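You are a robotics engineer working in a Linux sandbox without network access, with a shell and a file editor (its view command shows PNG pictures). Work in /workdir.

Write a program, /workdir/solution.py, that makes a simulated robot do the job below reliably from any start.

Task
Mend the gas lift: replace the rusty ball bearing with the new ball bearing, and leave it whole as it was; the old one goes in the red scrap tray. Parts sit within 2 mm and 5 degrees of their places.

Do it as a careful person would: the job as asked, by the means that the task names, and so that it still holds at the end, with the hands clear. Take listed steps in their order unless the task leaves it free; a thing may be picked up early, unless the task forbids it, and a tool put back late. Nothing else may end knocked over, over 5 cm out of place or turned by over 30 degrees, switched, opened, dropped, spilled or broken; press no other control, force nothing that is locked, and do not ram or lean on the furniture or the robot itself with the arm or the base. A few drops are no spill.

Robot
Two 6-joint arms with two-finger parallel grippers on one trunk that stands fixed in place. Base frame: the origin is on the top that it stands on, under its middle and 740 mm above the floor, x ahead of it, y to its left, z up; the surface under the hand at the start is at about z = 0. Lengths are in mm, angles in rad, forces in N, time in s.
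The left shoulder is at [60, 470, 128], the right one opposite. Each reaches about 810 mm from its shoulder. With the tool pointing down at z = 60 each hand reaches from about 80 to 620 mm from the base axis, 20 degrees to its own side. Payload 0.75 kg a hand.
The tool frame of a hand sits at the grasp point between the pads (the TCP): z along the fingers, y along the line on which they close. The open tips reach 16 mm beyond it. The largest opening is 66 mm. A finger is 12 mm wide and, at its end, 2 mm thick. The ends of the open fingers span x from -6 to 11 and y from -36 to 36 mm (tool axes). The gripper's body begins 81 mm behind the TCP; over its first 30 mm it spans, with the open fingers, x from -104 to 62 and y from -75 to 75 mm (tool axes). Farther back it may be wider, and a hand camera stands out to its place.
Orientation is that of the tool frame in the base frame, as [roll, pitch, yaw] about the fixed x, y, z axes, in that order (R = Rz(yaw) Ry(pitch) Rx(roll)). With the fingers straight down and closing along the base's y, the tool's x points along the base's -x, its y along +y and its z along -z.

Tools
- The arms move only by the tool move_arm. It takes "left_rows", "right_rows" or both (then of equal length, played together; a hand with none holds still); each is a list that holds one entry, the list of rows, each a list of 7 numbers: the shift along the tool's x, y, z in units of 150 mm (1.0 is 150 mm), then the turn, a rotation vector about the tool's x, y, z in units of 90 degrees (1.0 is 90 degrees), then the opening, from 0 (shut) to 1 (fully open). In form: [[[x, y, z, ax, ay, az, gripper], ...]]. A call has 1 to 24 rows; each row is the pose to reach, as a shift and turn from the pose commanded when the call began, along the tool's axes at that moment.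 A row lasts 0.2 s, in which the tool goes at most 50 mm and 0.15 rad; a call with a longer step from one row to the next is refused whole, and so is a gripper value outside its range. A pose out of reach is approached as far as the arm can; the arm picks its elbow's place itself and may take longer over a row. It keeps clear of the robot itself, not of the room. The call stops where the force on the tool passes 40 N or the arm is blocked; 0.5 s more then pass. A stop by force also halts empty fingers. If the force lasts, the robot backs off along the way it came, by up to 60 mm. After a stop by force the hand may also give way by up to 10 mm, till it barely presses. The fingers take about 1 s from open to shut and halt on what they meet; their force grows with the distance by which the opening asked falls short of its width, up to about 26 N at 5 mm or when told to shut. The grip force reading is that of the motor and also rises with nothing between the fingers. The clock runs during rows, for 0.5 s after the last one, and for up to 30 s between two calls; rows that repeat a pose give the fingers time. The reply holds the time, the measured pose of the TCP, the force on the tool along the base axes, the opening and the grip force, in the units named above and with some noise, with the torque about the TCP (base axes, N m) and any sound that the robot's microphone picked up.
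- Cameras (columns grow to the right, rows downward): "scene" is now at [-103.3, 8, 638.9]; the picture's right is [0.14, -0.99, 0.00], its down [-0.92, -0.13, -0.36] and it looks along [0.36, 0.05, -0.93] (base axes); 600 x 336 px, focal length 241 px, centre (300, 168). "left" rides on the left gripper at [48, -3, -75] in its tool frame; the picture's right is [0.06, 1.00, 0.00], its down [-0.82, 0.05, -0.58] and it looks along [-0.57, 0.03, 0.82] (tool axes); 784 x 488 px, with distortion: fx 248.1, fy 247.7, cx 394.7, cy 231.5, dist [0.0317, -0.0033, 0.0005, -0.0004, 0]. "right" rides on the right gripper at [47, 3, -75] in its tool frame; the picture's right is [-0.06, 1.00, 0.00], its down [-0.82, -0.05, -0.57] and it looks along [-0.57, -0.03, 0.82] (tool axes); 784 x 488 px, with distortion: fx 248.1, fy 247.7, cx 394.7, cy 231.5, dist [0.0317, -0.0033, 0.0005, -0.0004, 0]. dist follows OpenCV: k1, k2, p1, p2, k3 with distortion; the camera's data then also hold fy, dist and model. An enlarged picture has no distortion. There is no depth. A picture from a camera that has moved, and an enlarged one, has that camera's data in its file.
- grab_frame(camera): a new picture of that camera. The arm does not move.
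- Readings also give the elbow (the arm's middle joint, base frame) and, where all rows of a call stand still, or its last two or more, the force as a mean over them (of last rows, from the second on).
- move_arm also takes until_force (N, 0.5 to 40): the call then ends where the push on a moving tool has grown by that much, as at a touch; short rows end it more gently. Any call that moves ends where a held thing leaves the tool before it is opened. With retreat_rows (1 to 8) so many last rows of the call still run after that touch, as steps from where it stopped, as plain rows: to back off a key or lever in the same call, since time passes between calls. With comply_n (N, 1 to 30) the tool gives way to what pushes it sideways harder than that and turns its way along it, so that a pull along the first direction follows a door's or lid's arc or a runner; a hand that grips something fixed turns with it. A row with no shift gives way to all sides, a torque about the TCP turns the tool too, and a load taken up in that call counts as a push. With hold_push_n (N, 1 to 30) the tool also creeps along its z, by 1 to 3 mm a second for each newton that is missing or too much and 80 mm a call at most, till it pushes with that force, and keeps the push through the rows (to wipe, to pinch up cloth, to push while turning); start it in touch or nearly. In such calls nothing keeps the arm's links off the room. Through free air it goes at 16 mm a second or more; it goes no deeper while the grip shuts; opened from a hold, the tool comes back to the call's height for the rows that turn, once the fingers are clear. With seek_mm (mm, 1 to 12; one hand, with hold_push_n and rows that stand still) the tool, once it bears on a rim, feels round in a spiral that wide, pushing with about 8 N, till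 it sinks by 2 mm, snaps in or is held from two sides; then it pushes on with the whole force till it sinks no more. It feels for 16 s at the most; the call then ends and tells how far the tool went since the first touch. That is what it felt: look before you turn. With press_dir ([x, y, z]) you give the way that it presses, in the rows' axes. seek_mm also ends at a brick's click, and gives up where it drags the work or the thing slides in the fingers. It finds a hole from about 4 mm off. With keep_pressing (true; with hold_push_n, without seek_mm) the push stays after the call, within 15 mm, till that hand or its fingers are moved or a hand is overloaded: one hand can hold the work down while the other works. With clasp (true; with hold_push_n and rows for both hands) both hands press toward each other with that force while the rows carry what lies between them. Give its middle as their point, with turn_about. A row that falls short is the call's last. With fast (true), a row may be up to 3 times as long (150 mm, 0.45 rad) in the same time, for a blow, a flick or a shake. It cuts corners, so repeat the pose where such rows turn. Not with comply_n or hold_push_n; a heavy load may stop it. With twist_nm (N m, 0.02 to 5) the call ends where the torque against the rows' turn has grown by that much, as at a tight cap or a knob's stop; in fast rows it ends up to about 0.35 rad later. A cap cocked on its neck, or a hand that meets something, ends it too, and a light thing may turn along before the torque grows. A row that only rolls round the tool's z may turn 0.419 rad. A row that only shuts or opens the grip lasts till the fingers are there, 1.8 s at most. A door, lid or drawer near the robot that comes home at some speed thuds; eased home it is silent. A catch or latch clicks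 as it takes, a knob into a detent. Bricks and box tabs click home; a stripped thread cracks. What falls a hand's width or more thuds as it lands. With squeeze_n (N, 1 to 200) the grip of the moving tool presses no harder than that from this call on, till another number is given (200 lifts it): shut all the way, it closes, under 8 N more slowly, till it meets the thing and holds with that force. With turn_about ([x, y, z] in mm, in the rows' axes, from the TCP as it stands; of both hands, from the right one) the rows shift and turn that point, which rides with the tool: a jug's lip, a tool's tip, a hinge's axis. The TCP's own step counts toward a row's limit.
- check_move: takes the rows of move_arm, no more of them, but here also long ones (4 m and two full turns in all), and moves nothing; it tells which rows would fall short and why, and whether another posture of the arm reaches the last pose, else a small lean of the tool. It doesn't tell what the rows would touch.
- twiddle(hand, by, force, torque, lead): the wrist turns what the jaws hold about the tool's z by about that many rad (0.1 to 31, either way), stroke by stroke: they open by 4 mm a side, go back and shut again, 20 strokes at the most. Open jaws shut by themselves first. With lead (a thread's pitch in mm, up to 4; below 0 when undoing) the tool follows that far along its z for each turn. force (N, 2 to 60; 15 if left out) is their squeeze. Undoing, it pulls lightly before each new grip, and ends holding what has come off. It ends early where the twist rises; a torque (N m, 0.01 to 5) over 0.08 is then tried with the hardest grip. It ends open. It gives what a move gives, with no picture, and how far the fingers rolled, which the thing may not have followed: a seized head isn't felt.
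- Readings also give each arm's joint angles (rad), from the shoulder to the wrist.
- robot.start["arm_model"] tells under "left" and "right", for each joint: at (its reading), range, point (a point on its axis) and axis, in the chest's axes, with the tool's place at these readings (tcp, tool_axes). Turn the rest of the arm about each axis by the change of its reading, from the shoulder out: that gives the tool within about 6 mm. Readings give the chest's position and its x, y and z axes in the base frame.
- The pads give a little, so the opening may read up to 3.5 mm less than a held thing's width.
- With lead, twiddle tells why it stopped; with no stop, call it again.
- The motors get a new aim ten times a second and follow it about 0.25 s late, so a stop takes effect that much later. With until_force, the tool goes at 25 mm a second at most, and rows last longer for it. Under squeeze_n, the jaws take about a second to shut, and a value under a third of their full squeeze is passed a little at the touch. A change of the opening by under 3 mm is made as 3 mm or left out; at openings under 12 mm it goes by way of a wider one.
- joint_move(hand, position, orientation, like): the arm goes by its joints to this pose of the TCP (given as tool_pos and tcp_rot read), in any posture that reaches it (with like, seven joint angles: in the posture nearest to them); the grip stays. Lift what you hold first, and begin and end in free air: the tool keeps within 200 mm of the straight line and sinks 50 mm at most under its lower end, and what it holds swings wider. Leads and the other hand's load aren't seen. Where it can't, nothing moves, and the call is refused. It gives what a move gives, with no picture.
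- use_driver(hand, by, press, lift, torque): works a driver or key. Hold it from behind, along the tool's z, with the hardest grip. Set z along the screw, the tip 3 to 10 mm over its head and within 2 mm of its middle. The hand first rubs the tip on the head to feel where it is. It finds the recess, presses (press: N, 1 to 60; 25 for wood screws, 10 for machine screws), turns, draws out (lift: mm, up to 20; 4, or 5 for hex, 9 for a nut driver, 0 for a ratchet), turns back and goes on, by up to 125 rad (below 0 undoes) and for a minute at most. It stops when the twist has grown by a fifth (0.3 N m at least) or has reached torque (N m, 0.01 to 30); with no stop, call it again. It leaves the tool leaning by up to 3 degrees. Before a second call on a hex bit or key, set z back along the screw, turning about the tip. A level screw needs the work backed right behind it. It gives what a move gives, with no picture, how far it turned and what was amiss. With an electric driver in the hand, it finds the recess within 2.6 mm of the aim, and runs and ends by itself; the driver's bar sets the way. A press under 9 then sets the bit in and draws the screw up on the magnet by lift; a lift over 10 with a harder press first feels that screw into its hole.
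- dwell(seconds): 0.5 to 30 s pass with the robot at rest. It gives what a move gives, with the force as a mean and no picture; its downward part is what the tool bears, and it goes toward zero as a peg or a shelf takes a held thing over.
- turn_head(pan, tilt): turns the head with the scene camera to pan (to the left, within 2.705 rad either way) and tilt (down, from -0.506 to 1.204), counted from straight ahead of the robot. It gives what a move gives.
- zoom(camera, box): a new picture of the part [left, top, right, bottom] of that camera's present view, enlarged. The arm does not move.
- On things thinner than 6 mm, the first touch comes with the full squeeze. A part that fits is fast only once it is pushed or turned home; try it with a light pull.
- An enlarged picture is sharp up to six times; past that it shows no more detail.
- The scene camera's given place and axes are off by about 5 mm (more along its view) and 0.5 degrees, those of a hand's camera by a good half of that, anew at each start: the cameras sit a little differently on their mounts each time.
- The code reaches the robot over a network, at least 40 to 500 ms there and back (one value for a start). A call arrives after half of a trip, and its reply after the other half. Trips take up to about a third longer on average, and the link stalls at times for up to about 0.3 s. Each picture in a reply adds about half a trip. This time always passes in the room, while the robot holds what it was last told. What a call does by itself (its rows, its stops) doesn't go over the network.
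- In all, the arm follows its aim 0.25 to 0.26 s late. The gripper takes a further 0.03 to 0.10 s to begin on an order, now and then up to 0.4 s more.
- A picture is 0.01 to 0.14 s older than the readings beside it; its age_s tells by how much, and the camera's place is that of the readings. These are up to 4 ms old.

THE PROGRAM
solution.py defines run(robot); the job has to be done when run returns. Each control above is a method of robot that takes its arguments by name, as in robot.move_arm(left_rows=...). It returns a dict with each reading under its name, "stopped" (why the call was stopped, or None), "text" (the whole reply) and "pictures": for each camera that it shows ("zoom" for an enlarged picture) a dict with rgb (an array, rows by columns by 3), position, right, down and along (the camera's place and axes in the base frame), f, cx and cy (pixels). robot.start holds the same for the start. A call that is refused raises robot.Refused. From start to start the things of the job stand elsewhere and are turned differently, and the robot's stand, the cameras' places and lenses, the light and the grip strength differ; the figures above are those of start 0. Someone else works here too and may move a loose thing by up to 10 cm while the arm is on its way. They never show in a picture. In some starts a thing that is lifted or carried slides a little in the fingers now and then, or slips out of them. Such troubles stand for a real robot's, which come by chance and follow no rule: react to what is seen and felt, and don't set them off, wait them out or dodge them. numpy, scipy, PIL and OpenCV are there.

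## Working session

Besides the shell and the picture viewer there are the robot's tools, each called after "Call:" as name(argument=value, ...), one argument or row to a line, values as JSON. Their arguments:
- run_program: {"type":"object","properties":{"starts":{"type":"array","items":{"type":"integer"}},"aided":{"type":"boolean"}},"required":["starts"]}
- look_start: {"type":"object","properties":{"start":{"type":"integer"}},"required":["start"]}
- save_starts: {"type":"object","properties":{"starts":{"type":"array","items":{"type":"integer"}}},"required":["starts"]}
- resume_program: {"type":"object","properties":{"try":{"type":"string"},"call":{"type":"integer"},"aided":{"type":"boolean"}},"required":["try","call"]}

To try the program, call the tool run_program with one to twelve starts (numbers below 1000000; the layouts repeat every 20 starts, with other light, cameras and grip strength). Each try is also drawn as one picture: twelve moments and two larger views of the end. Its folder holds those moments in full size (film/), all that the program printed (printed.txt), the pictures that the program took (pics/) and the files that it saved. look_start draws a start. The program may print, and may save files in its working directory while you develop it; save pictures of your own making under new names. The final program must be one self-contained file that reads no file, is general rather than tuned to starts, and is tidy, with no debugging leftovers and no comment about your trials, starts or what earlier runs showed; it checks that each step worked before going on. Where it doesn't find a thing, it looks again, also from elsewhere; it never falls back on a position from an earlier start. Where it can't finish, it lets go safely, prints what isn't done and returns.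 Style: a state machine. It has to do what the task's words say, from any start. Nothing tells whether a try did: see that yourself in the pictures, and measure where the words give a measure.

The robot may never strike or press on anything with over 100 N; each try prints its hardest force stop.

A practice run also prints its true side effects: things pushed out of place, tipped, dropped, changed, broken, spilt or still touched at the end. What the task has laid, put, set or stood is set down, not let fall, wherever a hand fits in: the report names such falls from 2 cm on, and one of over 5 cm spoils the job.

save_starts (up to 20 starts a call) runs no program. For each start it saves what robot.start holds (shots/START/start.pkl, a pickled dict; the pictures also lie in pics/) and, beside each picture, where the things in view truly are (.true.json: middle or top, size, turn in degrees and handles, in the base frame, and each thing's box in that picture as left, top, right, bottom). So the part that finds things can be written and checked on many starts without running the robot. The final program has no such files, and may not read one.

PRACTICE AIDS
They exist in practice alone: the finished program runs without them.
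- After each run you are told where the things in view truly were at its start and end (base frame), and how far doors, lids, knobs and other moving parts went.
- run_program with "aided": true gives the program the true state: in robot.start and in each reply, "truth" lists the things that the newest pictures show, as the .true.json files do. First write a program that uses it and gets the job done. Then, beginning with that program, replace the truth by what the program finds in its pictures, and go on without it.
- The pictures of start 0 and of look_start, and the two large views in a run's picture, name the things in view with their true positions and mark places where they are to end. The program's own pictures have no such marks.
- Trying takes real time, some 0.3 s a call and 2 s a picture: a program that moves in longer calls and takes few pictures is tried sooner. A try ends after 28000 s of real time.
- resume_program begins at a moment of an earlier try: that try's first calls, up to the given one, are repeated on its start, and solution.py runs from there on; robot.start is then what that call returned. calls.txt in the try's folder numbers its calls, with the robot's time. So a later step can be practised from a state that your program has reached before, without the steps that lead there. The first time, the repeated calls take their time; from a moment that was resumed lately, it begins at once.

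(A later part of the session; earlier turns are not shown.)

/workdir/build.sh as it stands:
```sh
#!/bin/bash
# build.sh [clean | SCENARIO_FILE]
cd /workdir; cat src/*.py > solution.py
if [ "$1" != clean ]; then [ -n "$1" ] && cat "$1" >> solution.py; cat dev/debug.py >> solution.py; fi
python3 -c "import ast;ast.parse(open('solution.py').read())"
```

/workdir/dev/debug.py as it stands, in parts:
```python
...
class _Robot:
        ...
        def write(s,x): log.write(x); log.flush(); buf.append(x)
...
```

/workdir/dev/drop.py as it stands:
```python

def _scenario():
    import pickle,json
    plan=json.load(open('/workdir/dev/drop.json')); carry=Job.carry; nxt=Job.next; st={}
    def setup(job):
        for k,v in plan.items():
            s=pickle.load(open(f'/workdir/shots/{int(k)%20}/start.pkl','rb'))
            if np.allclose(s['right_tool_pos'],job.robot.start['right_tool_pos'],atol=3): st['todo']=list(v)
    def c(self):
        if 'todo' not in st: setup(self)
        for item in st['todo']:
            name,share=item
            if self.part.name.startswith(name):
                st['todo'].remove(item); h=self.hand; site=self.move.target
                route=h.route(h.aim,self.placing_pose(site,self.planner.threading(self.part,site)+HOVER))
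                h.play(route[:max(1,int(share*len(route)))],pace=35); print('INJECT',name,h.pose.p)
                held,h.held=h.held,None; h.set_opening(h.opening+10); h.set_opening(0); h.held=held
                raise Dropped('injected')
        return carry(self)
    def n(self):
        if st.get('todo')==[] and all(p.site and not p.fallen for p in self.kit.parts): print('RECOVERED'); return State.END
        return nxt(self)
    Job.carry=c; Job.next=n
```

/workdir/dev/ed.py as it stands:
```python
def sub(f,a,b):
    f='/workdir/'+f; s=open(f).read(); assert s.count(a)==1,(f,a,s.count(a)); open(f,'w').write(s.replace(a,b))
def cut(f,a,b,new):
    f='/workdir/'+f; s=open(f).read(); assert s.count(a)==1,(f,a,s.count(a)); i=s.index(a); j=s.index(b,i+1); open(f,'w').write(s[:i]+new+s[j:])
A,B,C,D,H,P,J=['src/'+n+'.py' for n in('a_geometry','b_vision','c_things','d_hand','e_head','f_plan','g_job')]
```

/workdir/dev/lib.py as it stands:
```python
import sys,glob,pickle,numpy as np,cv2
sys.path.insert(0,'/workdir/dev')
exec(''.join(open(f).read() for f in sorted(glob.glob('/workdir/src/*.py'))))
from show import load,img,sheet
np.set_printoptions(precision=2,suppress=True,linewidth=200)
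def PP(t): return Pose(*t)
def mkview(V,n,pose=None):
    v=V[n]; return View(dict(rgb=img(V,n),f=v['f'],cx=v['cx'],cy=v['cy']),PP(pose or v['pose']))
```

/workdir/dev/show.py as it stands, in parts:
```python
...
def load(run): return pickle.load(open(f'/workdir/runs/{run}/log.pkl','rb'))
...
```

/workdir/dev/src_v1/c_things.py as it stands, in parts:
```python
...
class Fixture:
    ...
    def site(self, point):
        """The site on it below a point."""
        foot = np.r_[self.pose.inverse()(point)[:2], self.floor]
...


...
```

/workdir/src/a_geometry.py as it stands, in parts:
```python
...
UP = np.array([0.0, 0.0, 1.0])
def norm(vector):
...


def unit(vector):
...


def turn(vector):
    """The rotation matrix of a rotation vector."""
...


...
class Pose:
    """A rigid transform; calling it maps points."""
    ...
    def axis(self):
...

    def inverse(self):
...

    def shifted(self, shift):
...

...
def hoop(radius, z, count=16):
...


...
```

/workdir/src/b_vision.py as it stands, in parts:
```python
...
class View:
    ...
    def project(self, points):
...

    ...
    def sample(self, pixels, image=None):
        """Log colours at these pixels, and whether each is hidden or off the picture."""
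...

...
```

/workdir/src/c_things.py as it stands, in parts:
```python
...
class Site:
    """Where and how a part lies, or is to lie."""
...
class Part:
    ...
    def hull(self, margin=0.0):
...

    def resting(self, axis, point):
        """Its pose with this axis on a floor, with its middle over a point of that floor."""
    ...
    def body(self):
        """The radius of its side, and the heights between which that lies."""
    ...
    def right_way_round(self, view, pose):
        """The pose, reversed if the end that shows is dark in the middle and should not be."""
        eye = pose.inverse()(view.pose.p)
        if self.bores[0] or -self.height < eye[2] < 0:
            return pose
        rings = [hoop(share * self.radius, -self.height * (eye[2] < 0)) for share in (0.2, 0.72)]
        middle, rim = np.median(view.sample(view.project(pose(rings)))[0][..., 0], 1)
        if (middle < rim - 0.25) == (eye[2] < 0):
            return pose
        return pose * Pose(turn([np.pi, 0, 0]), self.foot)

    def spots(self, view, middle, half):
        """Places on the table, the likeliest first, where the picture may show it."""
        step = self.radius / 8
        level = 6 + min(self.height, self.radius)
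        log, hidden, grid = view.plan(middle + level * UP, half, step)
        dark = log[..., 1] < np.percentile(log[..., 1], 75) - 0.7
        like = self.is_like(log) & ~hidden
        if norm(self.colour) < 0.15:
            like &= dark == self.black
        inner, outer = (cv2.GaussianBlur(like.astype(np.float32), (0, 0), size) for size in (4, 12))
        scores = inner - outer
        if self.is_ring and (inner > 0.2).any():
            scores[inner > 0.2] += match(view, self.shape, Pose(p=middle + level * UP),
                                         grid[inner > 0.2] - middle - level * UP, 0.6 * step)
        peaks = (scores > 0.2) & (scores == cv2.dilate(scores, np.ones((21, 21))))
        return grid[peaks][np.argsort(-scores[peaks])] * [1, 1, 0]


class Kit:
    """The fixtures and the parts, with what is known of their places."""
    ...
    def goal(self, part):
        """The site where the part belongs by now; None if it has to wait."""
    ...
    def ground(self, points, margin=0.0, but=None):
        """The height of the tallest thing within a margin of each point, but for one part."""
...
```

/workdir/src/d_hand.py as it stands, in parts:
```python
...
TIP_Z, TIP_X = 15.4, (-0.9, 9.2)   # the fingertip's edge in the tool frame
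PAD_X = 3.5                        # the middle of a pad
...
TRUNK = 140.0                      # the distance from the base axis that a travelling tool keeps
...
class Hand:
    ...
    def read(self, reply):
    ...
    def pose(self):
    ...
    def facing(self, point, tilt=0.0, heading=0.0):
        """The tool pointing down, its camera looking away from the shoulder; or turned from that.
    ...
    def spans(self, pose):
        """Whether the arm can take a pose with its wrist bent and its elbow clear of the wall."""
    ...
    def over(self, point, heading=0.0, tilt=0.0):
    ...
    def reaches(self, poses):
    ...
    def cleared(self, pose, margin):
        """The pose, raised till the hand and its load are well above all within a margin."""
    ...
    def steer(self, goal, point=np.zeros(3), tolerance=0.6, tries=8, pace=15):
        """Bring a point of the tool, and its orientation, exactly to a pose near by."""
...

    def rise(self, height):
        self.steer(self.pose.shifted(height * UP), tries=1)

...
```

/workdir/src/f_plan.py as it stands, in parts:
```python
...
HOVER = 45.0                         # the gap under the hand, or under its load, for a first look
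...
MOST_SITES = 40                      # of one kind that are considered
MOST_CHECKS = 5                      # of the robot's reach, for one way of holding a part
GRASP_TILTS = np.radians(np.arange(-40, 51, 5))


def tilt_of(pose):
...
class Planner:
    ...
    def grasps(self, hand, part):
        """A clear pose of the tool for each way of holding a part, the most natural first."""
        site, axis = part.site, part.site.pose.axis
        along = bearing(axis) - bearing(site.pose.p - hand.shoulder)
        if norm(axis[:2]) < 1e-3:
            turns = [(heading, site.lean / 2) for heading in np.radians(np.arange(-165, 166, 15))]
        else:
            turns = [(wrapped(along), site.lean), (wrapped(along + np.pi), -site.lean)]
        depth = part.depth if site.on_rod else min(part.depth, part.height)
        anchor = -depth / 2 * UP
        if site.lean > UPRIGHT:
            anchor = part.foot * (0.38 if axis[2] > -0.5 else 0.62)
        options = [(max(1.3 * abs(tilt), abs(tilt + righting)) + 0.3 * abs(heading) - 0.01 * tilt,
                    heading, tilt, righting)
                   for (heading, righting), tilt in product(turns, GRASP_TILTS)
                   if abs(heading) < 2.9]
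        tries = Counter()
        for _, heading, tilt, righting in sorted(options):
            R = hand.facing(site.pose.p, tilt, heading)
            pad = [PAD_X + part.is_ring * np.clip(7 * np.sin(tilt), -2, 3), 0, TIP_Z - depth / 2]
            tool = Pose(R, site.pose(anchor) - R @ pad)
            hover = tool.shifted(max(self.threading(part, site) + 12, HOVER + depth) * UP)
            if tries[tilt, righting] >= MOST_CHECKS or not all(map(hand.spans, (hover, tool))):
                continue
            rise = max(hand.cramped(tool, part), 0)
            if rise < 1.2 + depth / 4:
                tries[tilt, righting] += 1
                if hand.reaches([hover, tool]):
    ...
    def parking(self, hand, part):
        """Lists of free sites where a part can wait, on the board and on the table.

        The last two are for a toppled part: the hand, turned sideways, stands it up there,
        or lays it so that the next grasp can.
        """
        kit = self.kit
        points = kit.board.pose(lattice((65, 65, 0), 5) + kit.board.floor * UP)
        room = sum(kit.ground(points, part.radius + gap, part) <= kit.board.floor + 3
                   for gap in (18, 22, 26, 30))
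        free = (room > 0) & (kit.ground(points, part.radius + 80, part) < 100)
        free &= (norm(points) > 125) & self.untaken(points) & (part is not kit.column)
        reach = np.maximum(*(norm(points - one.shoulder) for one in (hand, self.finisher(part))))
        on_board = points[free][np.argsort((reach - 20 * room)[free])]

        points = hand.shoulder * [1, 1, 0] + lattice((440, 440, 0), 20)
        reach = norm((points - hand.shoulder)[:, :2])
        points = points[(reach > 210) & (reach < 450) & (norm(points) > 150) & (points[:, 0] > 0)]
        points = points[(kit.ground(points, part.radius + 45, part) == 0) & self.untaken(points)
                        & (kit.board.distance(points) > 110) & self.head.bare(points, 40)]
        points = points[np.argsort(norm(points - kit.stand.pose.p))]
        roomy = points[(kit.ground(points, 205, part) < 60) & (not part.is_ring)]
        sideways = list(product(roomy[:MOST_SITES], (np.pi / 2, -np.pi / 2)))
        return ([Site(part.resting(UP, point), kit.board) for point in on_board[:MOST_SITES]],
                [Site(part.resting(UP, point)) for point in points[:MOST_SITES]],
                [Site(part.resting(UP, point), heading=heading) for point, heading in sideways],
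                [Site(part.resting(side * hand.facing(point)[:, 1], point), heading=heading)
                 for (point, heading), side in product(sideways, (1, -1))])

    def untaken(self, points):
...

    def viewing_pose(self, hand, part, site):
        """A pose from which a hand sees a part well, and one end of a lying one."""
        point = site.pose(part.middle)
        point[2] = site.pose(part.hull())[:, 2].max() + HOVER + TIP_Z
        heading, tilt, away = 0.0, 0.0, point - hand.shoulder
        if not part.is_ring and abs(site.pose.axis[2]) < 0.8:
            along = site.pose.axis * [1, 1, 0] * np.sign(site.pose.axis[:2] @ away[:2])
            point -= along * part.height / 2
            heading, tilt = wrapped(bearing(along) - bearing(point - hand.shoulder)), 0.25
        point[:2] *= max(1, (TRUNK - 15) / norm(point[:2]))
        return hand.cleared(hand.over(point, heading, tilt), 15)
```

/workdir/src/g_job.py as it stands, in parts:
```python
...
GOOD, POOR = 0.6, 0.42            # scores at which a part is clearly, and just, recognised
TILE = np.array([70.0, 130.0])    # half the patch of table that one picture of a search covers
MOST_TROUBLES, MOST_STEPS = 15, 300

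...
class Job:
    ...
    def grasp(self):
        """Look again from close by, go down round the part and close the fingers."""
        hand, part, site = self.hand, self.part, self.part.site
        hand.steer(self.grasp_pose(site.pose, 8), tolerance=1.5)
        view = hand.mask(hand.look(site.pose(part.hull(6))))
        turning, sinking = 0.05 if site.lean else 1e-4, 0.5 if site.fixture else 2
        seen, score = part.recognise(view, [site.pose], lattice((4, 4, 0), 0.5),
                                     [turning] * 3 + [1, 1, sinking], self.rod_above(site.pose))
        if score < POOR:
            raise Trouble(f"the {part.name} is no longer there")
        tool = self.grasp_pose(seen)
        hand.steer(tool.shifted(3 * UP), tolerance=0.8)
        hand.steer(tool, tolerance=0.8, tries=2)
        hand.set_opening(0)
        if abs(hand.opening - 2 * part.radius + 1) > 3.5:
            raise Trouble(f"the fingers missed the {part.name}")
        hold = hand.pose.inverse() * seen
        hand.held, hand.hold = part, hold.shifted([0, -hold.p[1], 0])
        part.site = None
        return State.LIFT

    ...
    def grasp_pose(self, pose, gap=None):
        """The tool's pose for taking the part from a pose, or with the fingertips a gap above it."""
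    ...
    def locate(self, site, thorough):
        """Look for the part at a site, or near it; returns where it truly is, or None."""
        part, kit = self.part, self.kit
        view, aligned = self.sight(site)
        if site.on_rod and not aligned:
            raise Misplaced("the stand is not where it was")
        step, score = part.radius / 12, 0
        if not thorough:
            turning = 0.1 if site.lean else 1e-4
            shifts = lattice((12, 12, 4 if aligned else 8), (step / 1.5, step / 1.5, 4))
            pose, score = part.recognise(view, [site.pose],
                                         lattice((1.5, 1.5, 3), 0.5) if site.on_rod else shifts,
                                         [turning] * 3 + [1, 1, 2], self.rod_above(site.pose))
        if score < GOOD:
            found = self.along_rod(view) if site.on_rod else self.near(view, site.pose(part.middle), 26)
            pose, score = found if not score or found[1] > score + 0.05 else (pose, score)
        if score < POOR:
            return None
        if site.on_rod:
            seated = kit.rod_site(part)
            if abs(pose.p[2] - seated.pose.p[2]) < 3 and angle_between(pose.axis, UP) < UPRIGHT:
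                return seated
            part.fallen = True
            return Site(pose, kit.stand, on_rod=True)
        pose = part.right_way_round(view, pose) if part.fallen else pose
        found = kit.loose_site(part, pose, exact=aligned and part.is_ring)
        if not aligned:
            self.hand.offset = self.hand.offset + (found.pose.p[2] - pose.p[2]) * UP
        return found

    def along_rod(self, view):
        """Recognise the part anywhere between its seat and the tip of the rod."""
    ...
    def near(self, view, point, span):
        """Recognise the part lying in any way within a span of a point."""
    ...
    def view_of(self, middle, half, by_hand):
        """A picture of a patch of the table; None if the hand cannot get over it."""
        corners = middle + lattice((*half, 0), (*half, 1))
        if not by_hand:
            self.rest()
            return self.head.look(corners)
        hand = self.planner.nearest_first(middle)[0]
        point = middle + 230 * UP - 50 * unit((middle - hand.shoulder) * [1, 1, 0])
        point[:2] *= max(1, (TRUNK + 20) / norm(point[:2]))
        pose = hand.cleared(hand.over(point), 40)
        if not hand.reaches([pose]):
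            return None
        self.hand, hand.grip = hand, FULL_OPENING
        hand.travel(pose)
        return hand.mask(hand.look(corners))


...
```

```bash
cd /workdir && cat > /tmp/e1.py <<'EOF'
import sys; sys.path.insert(0,'/workdir/dev')
from ed import *
cut(P,'''        options = [(max(1.3 * abs(tilt)''','''            pad = [PAD_X''','''        rolls = (0, 0.35, -0.35) if abs(axis[2]) < 0.5 else (0,)   # about a lying part's axis
        options = [(max(1.3 * abs(tilt), abs(tilt + righting)) + 0.3 * abs(heading) - 0.01 * tilt
                    + 5 * abs(roll), heading, tilt, roll, righting)
                   for (heading, righting), tilt, roll in product(turns, GRASP_TILTS, rolls)
                   if abs(heading) < 2.9]
        tries = Counter()
        for _, heading, tilt, roll, righting in sorted(options):
            R = turn(roll * axis) @ hand.facing(site.pose.p, tilt, heading)
''')
EOF
python3 /tmp/e1.py; cd dev; (python3 topple.py 0 > /tmp/a0 & python3 topple.py 1 > /tmp/a1; wait); cat /tmp/a0 /tmp/a1 | cut -c1-330
```

```text
[(('col', False, 1), 48), (('col', False, 2), 12), (('ret', False, 1), 22), (('ret', False, 2), 18), (('ret', True, 2), 20)]
8 ret True [ 246 -229] 340 ['FAIL'] 5s [30, 111, 350] [ -25 -199]
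12 ret False [ 276 -327] 292 ['FAIL'] 2s [18, 198, 421] [ -37 -290]
14 ret False [ 219 -111] 152 ['FAIL'] 2s [37, 23, 259] [ -98 -117]
14 ret True [ 247 -203] 284 ['FAIL'] 6s [-34, 111, 355] [ -70 -209]
16 ret True [ 259 -192] 297 ['FAIL'] 7s [14, 128, 365] [ -71 -209]
[(('col', False, 1), 52), (('col', False, 2), 8), (('ret', False, 'FAIL'), 2), (('ret', False, 1), 21), (('ret', False, 2), 17), (('ret', True, 'FAIL'), 3), (('ret', True, 2), 16), (('ret', True, 3), 1)]
```

```bash
cd /workdir && cat > /tmp/e1.py <<'EOF'
import sys; sys.path.insert(0,'/workdir/dev')
from ed import *
sub(P,'''                 for (point, heading), side in product(sideways, (1, -1))])
''','''                 for (point, heading), side in product(sideways, (1, -1))],
                [Site(part.resting(-UP, point)) for point in roomy[:MOST_SITES]])
''')
sub(P,'''        The last two are for a toppled part: the hand, turned sideways, stands it up there,
        or lays it so that the next grasp can.
''','''        The last three are for a toppled part: the hand, turned sideways, stands it up,
        or it puts the part in the open so that the next grasp can.
''')
sub(J,'''        pose = part.right_way_round(view, pose) if part.fallen else pose
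''','''        pose = part.right_way_round(view, pose)
''')
EOF
python3 /tmp/e1.py; cat > /tmp/t.py <<'EOF'
import sys; sys.path.insert(0,'/workdir/dev')
from lib import *
cap=Kit().cap
for d in sorted(glob.glob('/workdir/runs/02[12]*')):
    L,V=load(d.split('/')[-1]); o=[]
    for k,l in enumerate(L):
        if l['name']=='P:retaining' and l['state'] in('inspect','approach') and l['share']>.42 and l['pose'][1][2]<100:
            v=mkview(V,l['ov'][0][0],l['ov'][0][5]); pose=PP(l['pose']); eye=pose.inverse()(v.pose.p)
            rings=[hoop(s*cap.radius,-18*(eye[2]<0)) for s in(.2,.72)]
            m,r=np.median(v.sample(v.project(pose(rings)))[0][...,0],1)
            o.append('%.2f%s'%(r-m,'*' if cap.right_way_round(v,pose) is not pose else ''))
    print(d[-11:],*o)
EOF
python3 /tmp/t.py
```

```text
/021_start0 0.02 -0.01
021_start10 -0.00 0.00
021_start11 0.02 0.03
021_start12 0.02 0.03
021_start14 0.02 0.01
021_start15 0.01 0.02
/021_start7 0.01 -0.00
/021_start8 0.01 0.00
/022_start0 -0.10 -0.04 -0.10 -0.07
/022_start1 0.02 0.02 0.01 0.04
/022_start2 1.14 1.15 1.18* 1.14* 1.14* 1.07*
/022_start3 0.03
/022_start4 0.01
/022_start5 0.02
```

```bash
cd /workdir && cat > /tmp/t.py <<'EOF'
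import sys; sys.path.insert(0,'/workdir/dev')
from lib import *
cap=Kit().cap
L,V=load('022_start0')
for k,l in enumerate(L):
        if l['name']=='P:retaining' and l['state'] in('inspect','approach') and l['share']>.42 and l['pose'][1][2]<100:
            v=mkview(V,l['ov'][0][0],l['ov'][0][5]); pose=PP(l['pose']); eye=pose.inverse()(v.pose.p)
            print(k,eye)
            for z in (0,-.75,-1.5,-2.2):
                rings=[hoop(s*cap.radius,z) for s in(.2,.72)]
                a=v.sample(v.project(pose(rings)))[0][...,0]
                print('  ',z,np.median(a,1),np.percentile(a,[25,75],axis=1).T.ravel())
EOF
python3 /tmp/t.py | head -10
```

```text
21 [120.2   67.76  48.29]
   0 [4.19 4.09] [4.17 4.22 3.93 4.39]
   -0.75 [4.18 4.13] [4.15 4.24 3.99 4.41]
   -1.5 [4.16 4.41] [4.1  4.22 4.14 4.54]
   -2.2 [4.13 4.44] [3.99 4.2  4.29 4.56]
23 [117.42  65.08  47.84]
   0 [4.16 4.12] [4.14 4.26 3.92 4.32]
   -0.75 [4.16 4.16] [4.14 4.26 3.97 4.36]
   -1.5 [4.15 4.39] [4.09 4.24 4.11 4.52]
   -2.2 [4.11 4.42] [4.01 4.2  4.27 4.52]
```

```bash
cd /workdir && cat > /tmp/e1.py <<'EOF'
import sys; sys.path.insert(0,'/workdir/dev')
from ed import *
cut(C,'''        """The pose, reversed if''','''    def spots''','''        """The pose, reversed if a closed top shows a dark hole, or its underside shows none."""
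        eye, (_, low, high) = pose.inverse()(view.pose.p), self.body()
        if self.bores[0] or abs(unit(eye - self.middle)[2]) < 0.5:
            return pose
        rings = [hoop(share * self.radius, low if eye[2] < 0 else high) for share in (0.2, 0.72)]
        middle, rim = np.median(view.sample(view.project(pose(rings)))[0][..., 0], 1)
        if (middle < rim - 0.2) == (eye[2] < 0):
            return pose
        return pose * Pose(turn([np.pi, 0, 0]), self.foot)

''')
sub(P,'''            point -= along * part.height / 2
''','''            point -= along * max(part.height / 2, 50)
''')
sub(J,'MOST_TROUBLES, MOST_STEPS = 15, 300','MOST_TROUBLES, MOST_STEPS = 15, 260')
EOF
python3 /tmp/e1.py; echo '{"0":[["ret",0.3]],"1":[["ret",0.55]],"2":[["ret",0.8]],"3":[["col",0.5]],"4":[["col",0.3]],"5":[["ret",0.45]],"6":[["col",0.6]],"7":[["ret",0.65]]}' > dev/drop.json; ./build.sh dev/drop.py; cd dev; python3 mock.py | cut -c1-170 | head -5
```

```text
0 ret:r-0>bo bra:r-0>bo col:r-0>[ 179 -149] bri:r5>bo rus:r15>bo rus:l-0>sc new:r20>st bri:r5>st col:r-0>st bra:r5>st ret:r-0>st 28 1.1s
1 ret:r-0>bo bra:r5>bo col:r-0>[ 320 -270] bri:r-0>bo rus:r10>bo rus:l-0>sc new:r20>st bri:r-0>st col:r-0>st bra:r5>st ret:r-0>st 26 1.1s
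2 ret:r-0>bo bra:r-0>bo col:r-0>[ 200 -309] bri:r-0>bo rus:r-0>bo rus:l-0>sc new:r5>st bri:r-0>st col:r-0>st bra:r-0>st ret:r-0>st 22 0.9s
3 ret:r-0>bo bra:r-0>bo col:r-0>[ 260 -249] bri:r-0>bo rus:r-0>bo rus:l-0>sc new:r-0>st bri:r-0>st col:r-0>st bra:r-0>st ret:r-0>st 22 0.6s
4 ret:r-0>bo bra:r-0>bo col:r-0>[ 119 -250] bri:r-0>bo rus:r-0>bo rus:l-0>sc new:r-0>st bri:r-0>st col:r-0>st bra:r-0>st ret:r-0>st 22 0.7s
```

Call:
run_program(
  starts=[0,1,2,3,4,5,6,7],
  aided=true,
)

```text
start 0: the program ran to its end; ended at 228 s after 347 calls; force stops 0; side effects: none; picture: runs/023_start0/film.png
truly, at the start (base frame, mm): gas lift stand middle [18.0, -153.0, 79.0], turned -79.0 degrees; new ball bearing middle [98.0, 134.0, 27.0], turned -90.0 degrees; lift column middle [18.0, -153.0, 88.0], turned -79.0 degrees; brass end washer middle [18.0, -153.0, 143.0], turned -79.0 degrees; retaining cap middle [18.0, -153.0, 156.0], turned -79.0 degrees; scrap tray top [127.0, 281.0, 4.0], turned -87.0 degrees; red scrap tray middle [127.0, 281.0, 18.0], turned -87.0 degrees
truly, at the end (base frame, mm): gas lift stand middle [18.0, -153.0, 79.0], turned -79.0 degrees; new ball bearing middle [98.0, 134.0, 27.0], turned -90.0 degrees; lift column middle [18.0, -153.0, 88.0], turned -79.0 degrees; brass end washer middle [18.0, -154.0, 143.0], turned -79.0 degrees; retaining cap middle [132.0, -261.0, 9.0], turned 119.0 degrees; scrap tray top [127.0, 281.0, 4.0], turned -87.0 degrees; bearing board middle [149.0, 84.0, 14.0], turned -90.0 degrees; gas lift leaflet middle [363.0, 35.0, 133.0], turned -88.0 degrees; red scrap tray middle [127.0, 281.0, 18.0], turned -87.0 degrees
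INJECT ret [  52.31 -133.84  195.4 ]
Trouble in CARRY: injected
RECOVERED real 372 s

start 1: the program ran to its end; ended at 140 s after 82 calls; force stops 0; side effects: none; picture: runs/023_start1/film.png
truly, at the start (base frame, mm): gas lift stand middle [204.0, -151.0, 79.0], turned -124.0 degrees; new ball bearing middle [204.0, 125.0, 27.0], turned -89.0 degrees; lift column middle [204.0, -151.0, 88.0], turned -124.0 degrees; brass end washer middle [204.0, -151.0, 143.0], turned -124.0 degrees; retaining cap middle [204.0, -151.0, 156.0], turned -124.0 degrees; scrap tray top [236.0, 268.0, 4.0], turned -87.0 degrees; gas lift leaflet middle [473.0, 53.0, 133.0], turned -94.0 degrees; red scrap tray middle [236.0, 268.0, 18.0], turned -87.0 degrees; bearing board middle [255.0, 76.0, 14.0], turned -89.0 degrees
truly, at the end (base frame, mm): gas lift stand middle [204.0, -151.0, 79.0], turned -124.0 degrees; new ball bearing middle [204.0, 125.0, 27.0], turned -89.0 degrees; lift column middle [204.0, -151.0, 88.0], turned -124.0 degrees; brass end washer middle [204.0, -151.0, 143.0], turned -124.0 degrees; retaining cap middle [253.0, 9.0, 21.0], turned 36.0 degrees; scrap tray top [236.0, 268.0, 4.0], turned -87.0 degrees; bearing board middle [255.0, 76.0, 14.0], turned -89.0 degrees; gas lift leaflet middle [473.0, 53.0, 133.0], turned -94.0 degrees; red scrap tray middle [236.0, 268.0, 18.0], turned -87.0 degrees
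INJECT ret [232.88 -88.12 163.42]
Trouble in CARRY: injected
RECOVERED real 207 s

start 2: the program ran to its end; ended at 339 s after 467 calls; force stops 1, the hardest at 40 N; side effects: none; picture: runs/023_start2/film.png
truly, at the start (base frame, mm): gas lift stand middle [104.0, -193.0, 79.0], turned -129.0 degrees; new ball bearing middle [152.0, 75.0, 27.0], turned -92.0 degrees; lift column middle [104.0, -193.0, 88.0], turned -129.0 degrees; brass end washer middle [104.0, -193.0, 143.0], turned -129.0 degrees; retaining cap middle [104.0, -193.0, 156.0], turned -129.0 degrees; scrap tray top [180.0, 228.0, 4.0], turned -96.0 degrees; gas lift leaflet middle [415.0, -28.0, 133.0], turned -88.0 degrees; red scrap tray middle [180.0, 228.0, 18.0], turned -96.0 degrees
truly, at the end (base frame, mm): gas lift stand middle [104.0, -193.0, 79.0], turned -129.0 degrees; new ball bearing middle [152.0, 75.0, 27.0], turned -92.0 degrees; lift column middle [104.0, -193.0, 88.0], turned -129.0 degrees; brass end washer middle [104.0, -193.0, 143.0], turned -129.0 degrees; retaining cap middle [251.0, -382.0, 9.0], turned 79.0 degrees; scrap tray top [180.0, 228.0, 4.0], turned -96.0 degrees; gas lift leaflet middle [415.0, -28.0, 133.0], turned -88.0 degrees; red scrap tray middle [180.0, 228.0, 18.0], turned -96.0 degrees; bearing board middle [200.0, 23.0, 14.0], turned -92.0 degrees
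INJECT ret [176.   -78.95 100.73]
Trouble in CARRY: injected
Trouble in GRASP: the right hand met something
Trouble in GRASP: the right hand met something
Trouble in GRASP: the right hand met something
RECOVERED real 600 s

start 3: the program ran to its end; ended at 370 s after 439 calls; force stops 0; side effects: none; picture: runs/023_start3/film.png
truly, at the start (base frame, mm): gas lift stand middle [108.0, -266.0, 79.0], turned -79.0 degrees; new ball bearing middle [155.0, 64.0, 27.0], turned -90.0 degrees; lift column middle [108.0, -266.0, 88.0], turned -79.0 degrees; brass end washer middle [108.0, -266.0, 143.0], turned -79.0 degrees; retaining cap middle [108.0, -266.0, 156.0], turned -79.0 degrees; scrap tray top [159.0, 233.0, 4.0], turned -75.0 degrees; red scrap tray middle [159.0, 233.0, 18.0], turned -75.0 degrees
truly, at the end (base frame, mm): gas lift stand middle [108.0, -266.0, 79.0], turned -79.0 degrees; rod bumper middle [108.0, -266.0, 107.0], turned -79.0 degrees; new ball bearing middle [155.0, 64.0, 27.0], turned -90.0 degrees; bright race washer middle [108.0, -266.0, 134.0], turned -79.0 degrees; lift column middle [258.0, -451.0, 53.0], turned -134.0 degrees; brass end washer middle [189.0, 8.0, 15.0], turned -76.0 degrees; retaining cap middle [205.0, -50.0, 21.0], turned -82.0 degrees; scrap tray top [159.0, 233.0, 4.0], turned -75.0 degrees; red scrap tray middle [159.0, 233.0, 18.0], turned -75.0 degrees
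INJECT col [ 169.95 -260.24  269.46]
Trouble in CARRY: injected
RECOVERED real 609 s

start 4: the program ran to its end; ended at 341 s after 257 calls; force stops 0; side effects: none; picture: runs/023_start4/film.png
truly, at the start (base frame, mm): gas lift stand middle [267.0, -285.0, 79.0], turned -111.0 degrees; new ball bearing middle [191.0, 12.0, 27.0], turned -83.0 degrees; lift column middle [267.0, -285.0, 88.0], turned -111.0 degrees; brass end washer middle [267.0, -285.0, 143.0], turned -111.0 degrees; retaining cap middle [267.0, -285.0, 156.0], turned -111.0 degrees; scrap tray top [227.0, 173.0, 4.0], turned -88.0 degrees; gas lift leaflet middle [470.0, -72.0, 133.0], turned -90.0 degrees
truly, at the end (base frame, mm): gas lift stand middle [267.0, -285.0, 79.0], turned -111.0 degrees; rod bumper middle [266.0, -285.0, 107.0], turned -111.0 degrees; new ball bearing middle [191.0, 12.0, 27.0], turned -83.0 degrees; bright race washer middle [267.0, -285.0, 134.0], turned -111.0 degrees; lift column middle [62.0, -199.0, 53.0], turned 95.0 degrees; brass end washer middle [233.0, -37.0, 15.0], turned -82.0 degrees; retaining cap middle [255.0, -96.0, 21.0], turned -87.0 degrees; scrap tray top [227.0, 173.0, 4.0], turned -88.0 degrees; bearing board middle [246.0, -32.0, 14.0], turned -83.0 degrees; gas lift leaflet middle [470.0, -72.0, 133.0], turned -90.0 degrees; red scrap tray middle [227.0, 173.0, 18.0], turned -88.0 degrees
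INJECT col [ 239.23 -278.1   270.32]
Trouble in CARRY: injected
Trouble in APPROACH: the column is not where it was
RECOVERED real 554 s

start 5: the program ran to its end; ended at 303 s after 197 calls; force stops 0; side effects: none; picture: runs/023_start5/film.png
truly, at the start (base frame, mm): gas lift stand middle [162.0, -215.0, 79.0], turned -91.0 degrees; new ball bearing middle [148.0, 26.0, 27.0], turned -90.0 degrees; lift column middle [162.0, -215.0, 88.0], turned -91.0 degrees; brass end washer middle [162.0, -215.0, 143.0], turned -91.0 degrees; retaining cap middle [162.0, -215.0, 156.0], turned -91.0 degrees; scrap tray top [109.0, 229.0, 4.0], turned -63.0 degrees; red scrap tray middle [109.0, 229.0, 18.0], turned -63.0 degrees
truly, at the end (base frame, mm): gas lift stand middle [162.0, -215.0, 79.0], turned -91.0 degrees; new ball bearing middle [148.0, 26.0, 27.0], turned -90.0 degrees; lift column middle [162.0, -215.0, 88.0], turned -91.0 degrees; brass end washer middle [162.0, -215.0, 143.0], turned -91.0 degrees; retaining cap middle [174.0, -166.0, 25.0], turned -80.0 degrees; scrap tray top [109.0, 229.0, 4.0], turned -63.0 degrees; red scrap tray middle [109.0, 229.0, 18.0], turned -63.0 degrees
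Trouble in CARRY: injected
Trouble in SEARCH: the right arm fell short
Trouble in SEARCH: the retaining cap is nowhere to be seen
Trouble in SEARCH: the right arm fell short
Not done: not in place on the gas lift: new bearing, retaining cap.
Not done: the rusty bearing is not in the scrap tray. real 541 s

start 6: the program ran to its end; ended at 230 s after 221 calls; force stops 0; side effects: none; picture: runs/023_start6/film.png
truly, at the start (base frame, mm): gas lift stand middle [155.0, -330.0, 79.0], turned -89.0 degrees; new ball bearing middle [189.0, -17.0, 27.0], turned -81.0 degrees; lift column middle [155.0, -330.0, 88.0], turned -89.0 degrees; brass end washer middle [155.0, -330.0, 143.0], turned -89.0 degrees; retaining cap middle [155.0, -330.0, 156.0], turned -89.0 degrees; scrap tray top [237.0, 181.0, 4.0], turned -74.0 degrees; gas lift leaflet middle [477.0, -90.0, 133.0], turned -88.0 degrees; red scrap tray middle [237.0, 181.0, 18.0], turned -74.0 degrees
truly, at the end (base frame, mm): gas lift stand middle [155.0, -330.0, 79.0], turned -89.0 degrees; new ball bearing middle [189.0, -17.0, 27.0], turned -81.0 degrees; lift column middle [29.0, -147.0, 53.0], turned -101.0 degrees; brass end washer middle [232.0, -66.0, 15.0], turned -78.0 degrees; retaining cap middle [256.0, -124.0, 21.0], turned -85.0 degrees; scrap tray top [237.0, 181.0, 4.0], turned -74.0 degrees; bearing board middle [246.0, -59.0, 14.0], turned -81.0 degrees; red scrap tray middle [237.0, 181.0, 18.0], turned -74.0 degrees
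INJECT col [ 224.86 -329.68  255.27]
Trouble in CARRY: injected
RECOVERED real 386 s

start 7: the program ran to its end; ended at 528 s after 581 calls; force stops 5, the hardest at 53 N; side effects: none; picture: runs/023_start7/film.png
truly, at the start (base frame, mm): gas lift stand middle [73.0, -264.0, 79.0], turned -102.0 degrees; new ball bearing middle [109.0, 67.0, 27.0], turned -94.0 degrees; lift column middle [73.0, -264.0, 88.0], turned -102.0 degrees; brass end washer middle [73.0, -264.0, 143.0], turned -102.0 degrees; retaining cap middle [73.0, -264.0, 156.0], turned -102.0 degrees; scrap tray top [136.0, 223.0, 4.0], turned -89.0 degrees; red scrap tray middle [136.0, 223.0, 18.0], turned -89.0 degrees
truly, at the end (base frame, mm): gas lift stand middle [73.0, -264.0, 79.0], turned -102.0 degrees; new ball bearing middle [109.0, 67.0, 27.0], turned -94.0 degrees; lift column middle [73.0, -264.0, 88.0], turned -102.0 degrees; brass end washer middle [73.0, -264.0, 143.0], turned -102.0 degrees; retaining cap middle [150.0, -50.0, 23.0], turned -102.0 degrees; scrap tray top [136.0, 223.0, 4.0], turned -89.0 degrees; bearing board middle [156.0, 13.0, 14.0], turned -94.0 degrees; gas lift leaflet middle [369.0, 0.0, 133.0], turned -91.0 degrees; red scrap tray middle [136.0, 223.0, 18.0], turned -89.0 degrees
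Trouble in GRASP: the fingers missed the retaining cap
Trouble in GRASP: the right hand met something
Trouble in GRASP: the right hand met something
Trouble in GRASP: the right hand met something
Trouble in GRASP: the right hand met something
RECOVERED real 872 s
```

```bash
cd /workdir && python3 dev/sum2.py 023 40 2 5 7 | cut -c1-130 | grep -v "^  insp.*#.*| \[.*\] lean 0$" | head -90
```

```text
## 023_start2 25
  INJECT ret [176 -78 100]
  sear@35 #16 0.88| [131 -99 20] lean 0
  T [130.0, -98.0, 9] 180 [0.0, 18]
  T [190.0, -123.0, 9] 180 [0.0, 18]
  sear@43 #21 0.88| [196 -125 11] lean 0
  next@49 right t-35 h0 from [197 -126 0 ] L180 to [279 -440 11 ] L90 None
  Trouble in GRASP: the right hand met something
  insp@115 #26 0.84| [197 -126 6] lean 180
  next@117 right t-35 h0 from [197 -126 0 ] L180 to [279 -440 11 ] L90 None
  Trouble in GRASP: the right hand met something
  next@188 right t-35 h0 from [197 -126 0 ] L180 to [279 -440 11 ] L90 None
  Trouble in GRASP: the right hand met something
  next@258 right t-35 h0 from [197 -126 0 ] L180 to [279 -440 11 ] L90 None
  insp@329 #37 0.85| [285 -458 14 ] lean 89
  T [277.0, -438.0, 11] 90 [-4.0, 25]
  next@333 right t50 h-90 from [283 -440 10] L91 to [260 -389 18 ] L0 None
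  next@383 right t50 h-92 from [286 -433 11] L90 to [260 -389 18 ] L0 None
  T [251.0, -382.0, 9] 0 [0.0, 18]
  RECOVERED
## 023_start5 20
  INJECT ret [181 -161 195]
  T [162.0, -215.0, 156] 0 [147.0, 165]
  T [174.0, -166.0, 25] 0 [16.0, 34]
  sear@38 #19 0.91| [179 -158 26] lean 0
  sear@43 #23 0.89| [180 -159 25] lean 0
  sear@49 #27 0.82| [178 -157 14] lean 0
  Trouble in SEARCH: the right arm fell short
  Trouble in SEARCH: the retaining cap is nowhere to be seen
  sear@121 #34 0.91| [179 -158 26 ] lean 0
  sear@126 #38 0.89| [180 -159 25] lean 0
  Trouble in SEARCH: the right arm fell short
  Not done: not in place on the gas lift: new bearing, retaining cap.
  Not done: the rusty bearing is not in the scrap tray.
## 023_start7 62
  INJECT ret [114 -157 127]
  sear@36 #16 0.89| [226 -169 22] lean 0
  T [226.0, -163.0, 9] 180 [0.0, 18]
  next@42 right t-30 h44 from [224 -175 0 ] L180 to [279 -461 11] L90 None
  insp@125 #24 0.57| [278 -471 5 ] lean 78
  insp@125 #25 0.56| [287 -472 9] lean 109
  T [286.0, -459.0, 11] 90 [-4.0, 25]
  next@133 right t25 h2 from [287 -472 10] L109 to [280 -459 11 ] L90 None
  appr@180 #26 0.39| [283 -471 6] lean 108
  appr@180 #27 0.49| [289 -471 26] lean 0
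  next@182 right t-0 h0 from [289 -471 18 ] L0 to [149 -57 30 ] L0 board
  appr@184 #29 0.54| [277 -472 8] lean 78
  Trouble in GRASP: the fingers missed the retaining cap
  insp@194 #31 0.55| [283 -474 -0] lean 76
  insp@194 #33 0.55| [281 -474 12 ] lean 76
  T [291.0, -461.0, 11] 90 [-4.0, 26]
  next@200 right t30 h-1 from [281 -474 15] L76 to [280 -459 11 ] L90 None
  appr@247 #35 0.52| [293 -473 25] lean 0
  Trouble in GRASP: the right hand met something
  insp@254 #38 0.54| [299 -475 -1] lean 77
  insp@254 #39 0.53| [297 -473 23] lean 112
  next@261 right t25 h1 from [297 -473 10] L112 to [280 -459 11 ] L90 None
  appr@308 #40 0.44| [288 -474 2] lean 112
  appr@308 #41 0.50| [283 -473 19] lean 94
  next@310 right t25 h-1 from [283 -473 11] L94 to [280 -459 11 ] L90 None
  appr@357 #43 0.55| [291 -473 22] lean 0
  gras@359 #44 0.45| [286 -472 12] lean 95
  Trouble in GRASP: the right hand met something
  insp@364 #45 0.53| [292 -474 2] lean 109
  insp@364 #47 0.52| [280 -475 15] lean 76
  next@371 right t30 h1 from [280 -475 15 ] L76 to [280 -459 11 ] L90 None
  appr@418 #49 0.53| [293 -472 24] lean 0
  gras@420 #50 0.44| [287 -472 15] lean 73
  Trouble in GRASP: the right hand met something
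```

```bash
cd /workdir && python3 dev/show.py 3 023_start7 24 29 38 023_start5 19 20 21; grep -A14 -m1 "^== grasp retaining call 1[01]" runs/023_start2/log.txt | cut -c1-170; sed -n '/call 38/,/call 45/p' runs/023_start5/log.txt | cut -c1-170 | head -14; grep -B5 -m1 "fell short" runs/023_start5/log.txt | cut -c1-170
```

```text
== grasp retaining call 101
  102 mv r 5 [-24.01   1.23  41.29]  -> [191.8, -110.9, 31.1] F [-0.1, 0.2, 2.3] o 35.8 
   miss [-0.11 -0.    1.15] 8
   fit#25 P:retaining [28] share 0.86 moved [-0.36 -0.1  -1.36] [-1.16  0.61 -0.  ] at [ 196.97 -127.66   -1.36] lean 179 n 1 col [ 0.6  -0.24]
  104 mv r 3 [-12.81   0.6   14.54]  -> [192.3, -109.5, 12.9] F [-0.7, -2.7, 5.3] o 35.8 
  105 mv r 2 [ 1.18 -0.65  2.09]  -> [192.3, -109.6, 13.0] F [-1.7, -0.7, 5.9] o 35.8 
  106 mv r 2 [-0.15 -0.04  1.21]  -> [192.3, -109.5, 12.9] F [0.5, 3.4, 7.2] o 35.8 
  107 mv r 2 [0.77 0.05 2.83]  -> [192.2, -109.6, 12.8] F [0.9, 3.3, 9.9] o 35.8 
  108 mv r 2 [-0.25  0.5   1.27]  -> [192.1, -109.7, 12.8] F [0.8, 2.8, 10.9] o 35.8 
  109 mv r 2 [2.63 0.11 1.02]  -> [192.1, -109.7, 12.8] F [4.4, 11.6, 11.7] o 35.8 
  110 mv r 2 [-1.84 -0.02  2.3 ]  -> [192.1, -109.7, 12.8] F [1.9, 5.9, 12.9] o 35.8 
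  111 mv r 2 [-0.36 -0.02  1.19]  -> [192.0, -109.8, 12.7] F [2.6, 8.9, 13.8] o 35.8 
   miss [-0.5  -0.87 -1.68] 8
  112 mv r 2 [-3.13  0.01  3.02]  -> [192.0, -109.8, 12.7] F [1.5, 3.9, 20.1] o 35.8 
  113 mv r 2 [-1.38 -0.01  3.39]  -> [192.0, -109.8, 12.7] F [0.9, 4.0, 24.4] o 35.8 
== next retaining call 38
== search retaining call 38
  39 mv r 14 [ 170.86 -232.14  -78.05]  -> [289.8, -474.7, 304.7] F [-1.9, 0.9, -3.6] o 66.0 
   fit#19 P:retaining [21] share 0.91 moved [-0.92  0.19  1.48] [-0. -0.  0.] at [ 179.47 -158.98   26.48] lean 0 n 74 col [ 0.81 -0.71]
   TRUTH retaining cap [174.0, -166.0, 25.0] 0 [16.0, 34.0]
== inspect retaining call 40
  41 mv r 20 [141.69 294.29 219.53]  -> [173.6, -164.9, 101.0] F [-0.1, -0.2, 1.9] o 66.0 
   fit#20 stand [22] share 0.64 moved [ 0.8  -1.08  0.31] [-0.11 -0.05 -0.82] at [ 169.32 -212.85    0.31]
   fit#21 stand* [22] share 0.65 moved [ 5.33 -5.71 12.69] [-0.26  0.02 -0.81] at [ 173.85 -217.48   12.69]
   fit#22 P:retaining [23] share 0.00 moved [-24.79 -26.89  -6.55] [-0. -0.  0.] at [ 154.68 -185.87   18.45] lean 0 n 74 col [ 0.21 -0.69]
   TRUTH retaining cap [174.0, -166.0, 25.0] 0 [16.0, 34.0]
== next retaining call 43
== search retaining call 43
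  44 mv r 21 [ 233.26 -242.11 -228.33]  -> [296.2, -481.0, 317.6] F [-2.9, 1.6, -3.7] o 66.0 
  111 mv r 3 [-32.99 -35.16  -8.01]  -> [-117.4, -101.1, 223.8] F [-3.3, 5.7, 1.5] o 66.0 
  112 mv r 24 [ 288.04 -197.83  -39.4 ]  -> [-117.3, -101.1, 223.8] F [-2.8, 6.3, 1.9] o 66.0 
  113 mv r 20 [ -40.41 -196.33 -115.33]  -> [-117.2, -101.2, 223.8] F [-3.0, 6.7, 1.3] o 66.0 
   miss [-0.2   0.1  83.41] 1
  114 mv joint [ 299.9 -470.   307.9] [299.5, -468.5, 299.1] 
Trouble in SEARCH: the right arm fell short
```

View /workdir/m.png

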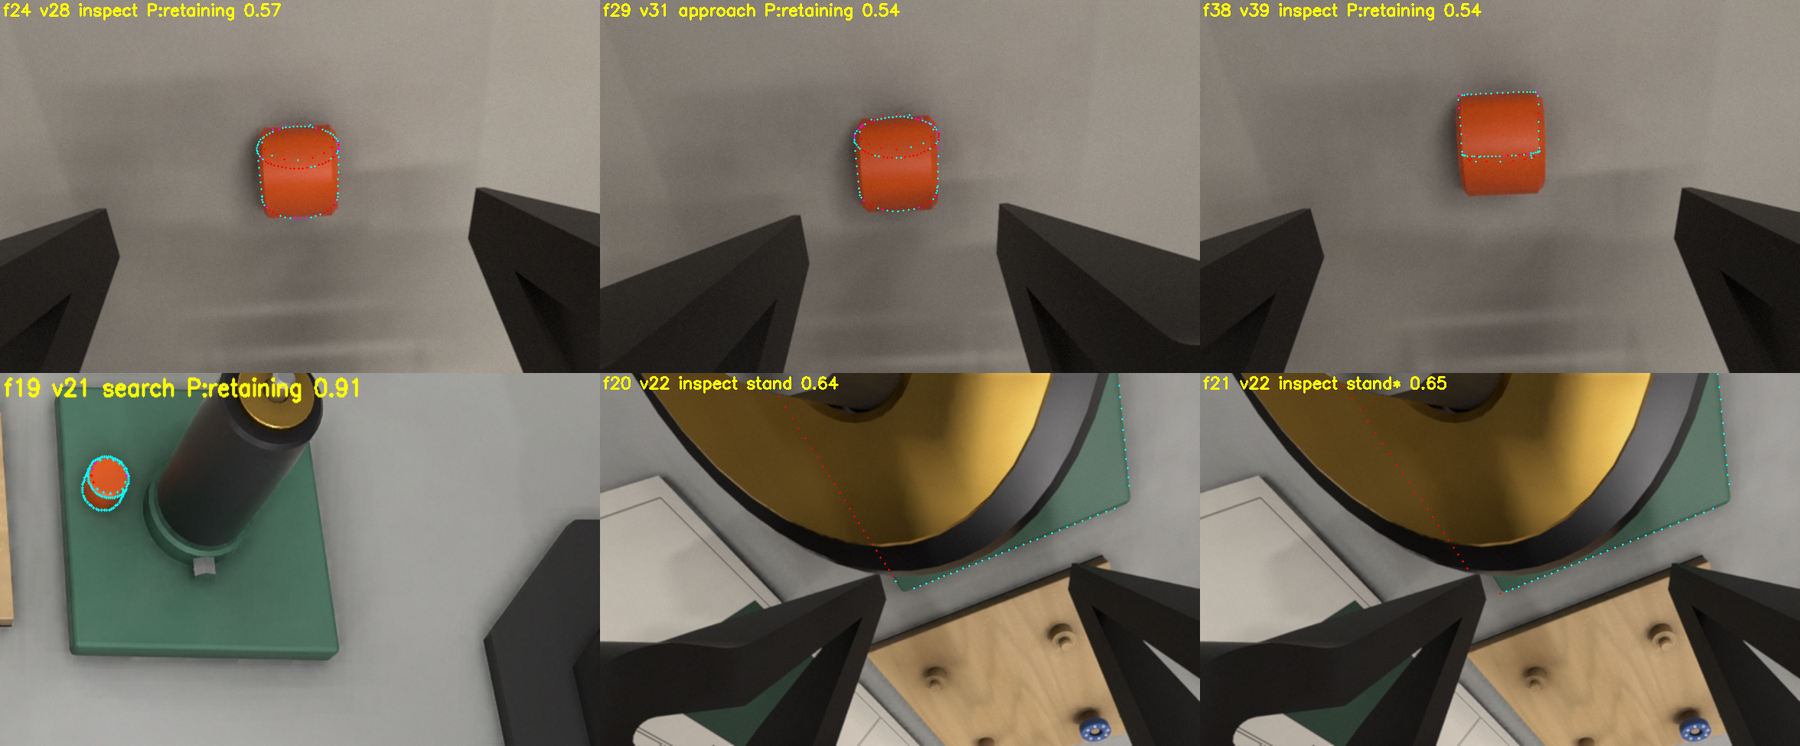

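```bash
cd /workdir && cat > /tmp/e1.py <<'EOF'
import sys; sys.path.insert(0,'/workdir/dev')
from ed import *
s=open('/workdir/'+P).read(); i=s.index('    def viewing_pose')
open('/workdir/'+P,'w').write(s[:i]+'''    def viewing_pose(self, hand, part, site):
        """A pose from which a hand has a free view of a part, and of one end of a lying one."""
        top = np.r_[site.pose(part.middle)[:2], site.pose(part.hull())[:, 2].max()]
        lying = not part.is_ring and abs(site.pose.axis[2]) < 0.8
        poses = []
        for heading in sorted(HEADINGS, key=abs):
            forward = -hand.facing(top, 0, heading)[:, 0]
            if lying and not 0.75 < abs(forward @ unit(site.pose.axis * [1, 1, 0])) < 0.92:
                continue
            point = top + (HOVER + TIP_Z) * UP - lying * 55 * forward
            point[:2] *= max(1, (TRUNK - 15) / norm(point[:2]))
            poses.append(hand.cleared(hand.over(point, heading, 0.25 * lying), 15))
            ray = np.linspace(top + 25 * UP, poses[-1](hand.mount.p), 12)
            free = (self.kit.ground(ray, part.radius, part) < ray[:, 2]).all()
            if site.on_rod or (free and hand.spans(poses[-1])):
                return poses[-1]
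        return poses[0]


''')
sub(P,'''GRASP_TILTS = np.radians(np.arange(-40, 51, 5))
''','''GRASP_TILTS = np.radians(np.arange(-40, 51, 5))
HEADINGS = np.radians(np.arange(-165, 166, 15))
''')
sub(P,'''for heading in np.radians(np.arange(-165, 166, 15))]''','''for heading in HEADINGS]''')
sub(C,'''abs(unit(eye - self.middle)[2]) < 0.5''','''abs(unit(eye - self.middle)[2]) < 0.45''')
sub(J,'''            found = self.along_rod(view) if site.on_rod else self.near(view, site.pose(part.middle), 26)
            pose, score = found if not score or found[1] > score + 0.05 else (pose, score)
''','''            middle, doubt = site.pose(part.middle), 0.15 if site.lean > 1 else 0.05
            found = self.along_rod(view) if site.on_rod else self.near(view, middle, 26)
            pose, score = found if score < POOR or found[1] > score + doubt else (pose, score)
''')
sub(J,'''        tool = self.grasp_pose(seen)
        hand.steer(tool.shifted(3 * UP), tolerance=0.8)
        hand.steer(tool, tolerance=0.8, tries=2)
''','''        hand.land(self.grasp_pose(seen))
''')
sub(D,'''    def rise(self, height):
''','''    def land(self, goal):
        """Go down to a pose, or nearly so where the floor is higher than it seemed."""
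        sag = self.sag
        try:
            self.steer(goal.shifted(3 * UP), tolerance=0.8)
            self.steer(goal, tolerance=0.8, tries=2)
        except Trouble:
            if norm(goal.p - self.pose.p) > 10:
                raise
            self.sag = sag
            self.rise(1.5)

    def rise(self, height):
''')
sub(J,'''        if not hand.reaches([pose]):
''','''        if point[0] < 0 or not hand.reaches([pose]):
''')
EOF
python3 /tmp/e1.py; echo '{"2":[["ret",0.8]],"5":[["ret",0.45]],"7":[["ret",0.65]],"8":[["ret",0.7]]}' > dev/drop.json; ./build.sh dev/drop.py; grep -A12 "^== approach column" runs/023_start4/log.txt | tail -14 | cut -c1-160; python3 dev/sum2.py 023 40 4 | cut -c1-130 | tail -14
```

```text
--
== approach column call 234
  235 mv r 24 [-16.    1.9   6.2]  -> [92.6, -295.1, 111.9] F [0.4, 1.2, 1.1] o 62.0 
   fit#53 P:column [50] share 0.82 moved [-1.89  3.68  1.24] [-0.06  0.02  0.58] at [  52.06 -289.32   24.92] lean 96 n 1 col [0.01 0.01]
== grasp column call 236
  237 mv r 4 [-25.41  -1.77  25.67]  -> [91.8, -291.4, 77.9] F [0.4, 0.0, 3.2] o 62.0 
   miss [-0.41  0.31 -0.63] 8
   fit#54 P:column [51] share 0.76 moved [-0.67  0.21  1.87] [ 0.76  2.19 -0.11] at [  51.38 -289.12   25.54] lean 94 n 1 col [0.01 0.01]
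  239 mv r 5 [-30.64   1.72  36.37]  -> [90.7, -291.4, 30.2] F [-1.2, 0.6, 2.0] o 62.0 
   miss [ 0.14  0.4  -0.04] 8
  240 mv r 2 [-3.28 -2.42  0.33]  -> [90.7, -291.2, 26.2] F [0.2, -1.6, 2.5] o 62.0 
   miss [0.14 0.2  0.96] 2
  241 mv r 1 [0. 0. 0.]  -> [90.5, -290.9, 25.8] F [0.2, -1.6, -0.3] o 48.6 
== lift column call 241
  appr@168 #47 0.32| [166 -327 18] lean 93
  Trouble in APPROACH: the column is not where it was
  insp@173 #48 0.75| [52 -294 23] lean 90
  next@176 right t50 h-98 from [52 -294 23] L90 to [119 -250 105] L0 None
  appr@188 #49 0.36| [56 -290 24] lean 90
  appr@188 #50 0.45| [93 -283 44] lean 72
  next@191 right t-30 h-5 from [93 -283 54] L72 to [279 -450 105] L0 None
  appr@193 #51 0.48| [88 -282 54] lean 75
  appr@193 #52 0.84| [53 -293 30] lean 96
  next@196 right t-40 h80 from [53 -293 23] L96 to [59 -210 105] L0 None
  line@247 #56 0.46| [-23 1 -18] lean 126
  line@247 #57 0.64| [-24 1 -21] lean 134
  T [62.0, -199.0, 53] 0 [0.0, 105]
  RECOVERED
```

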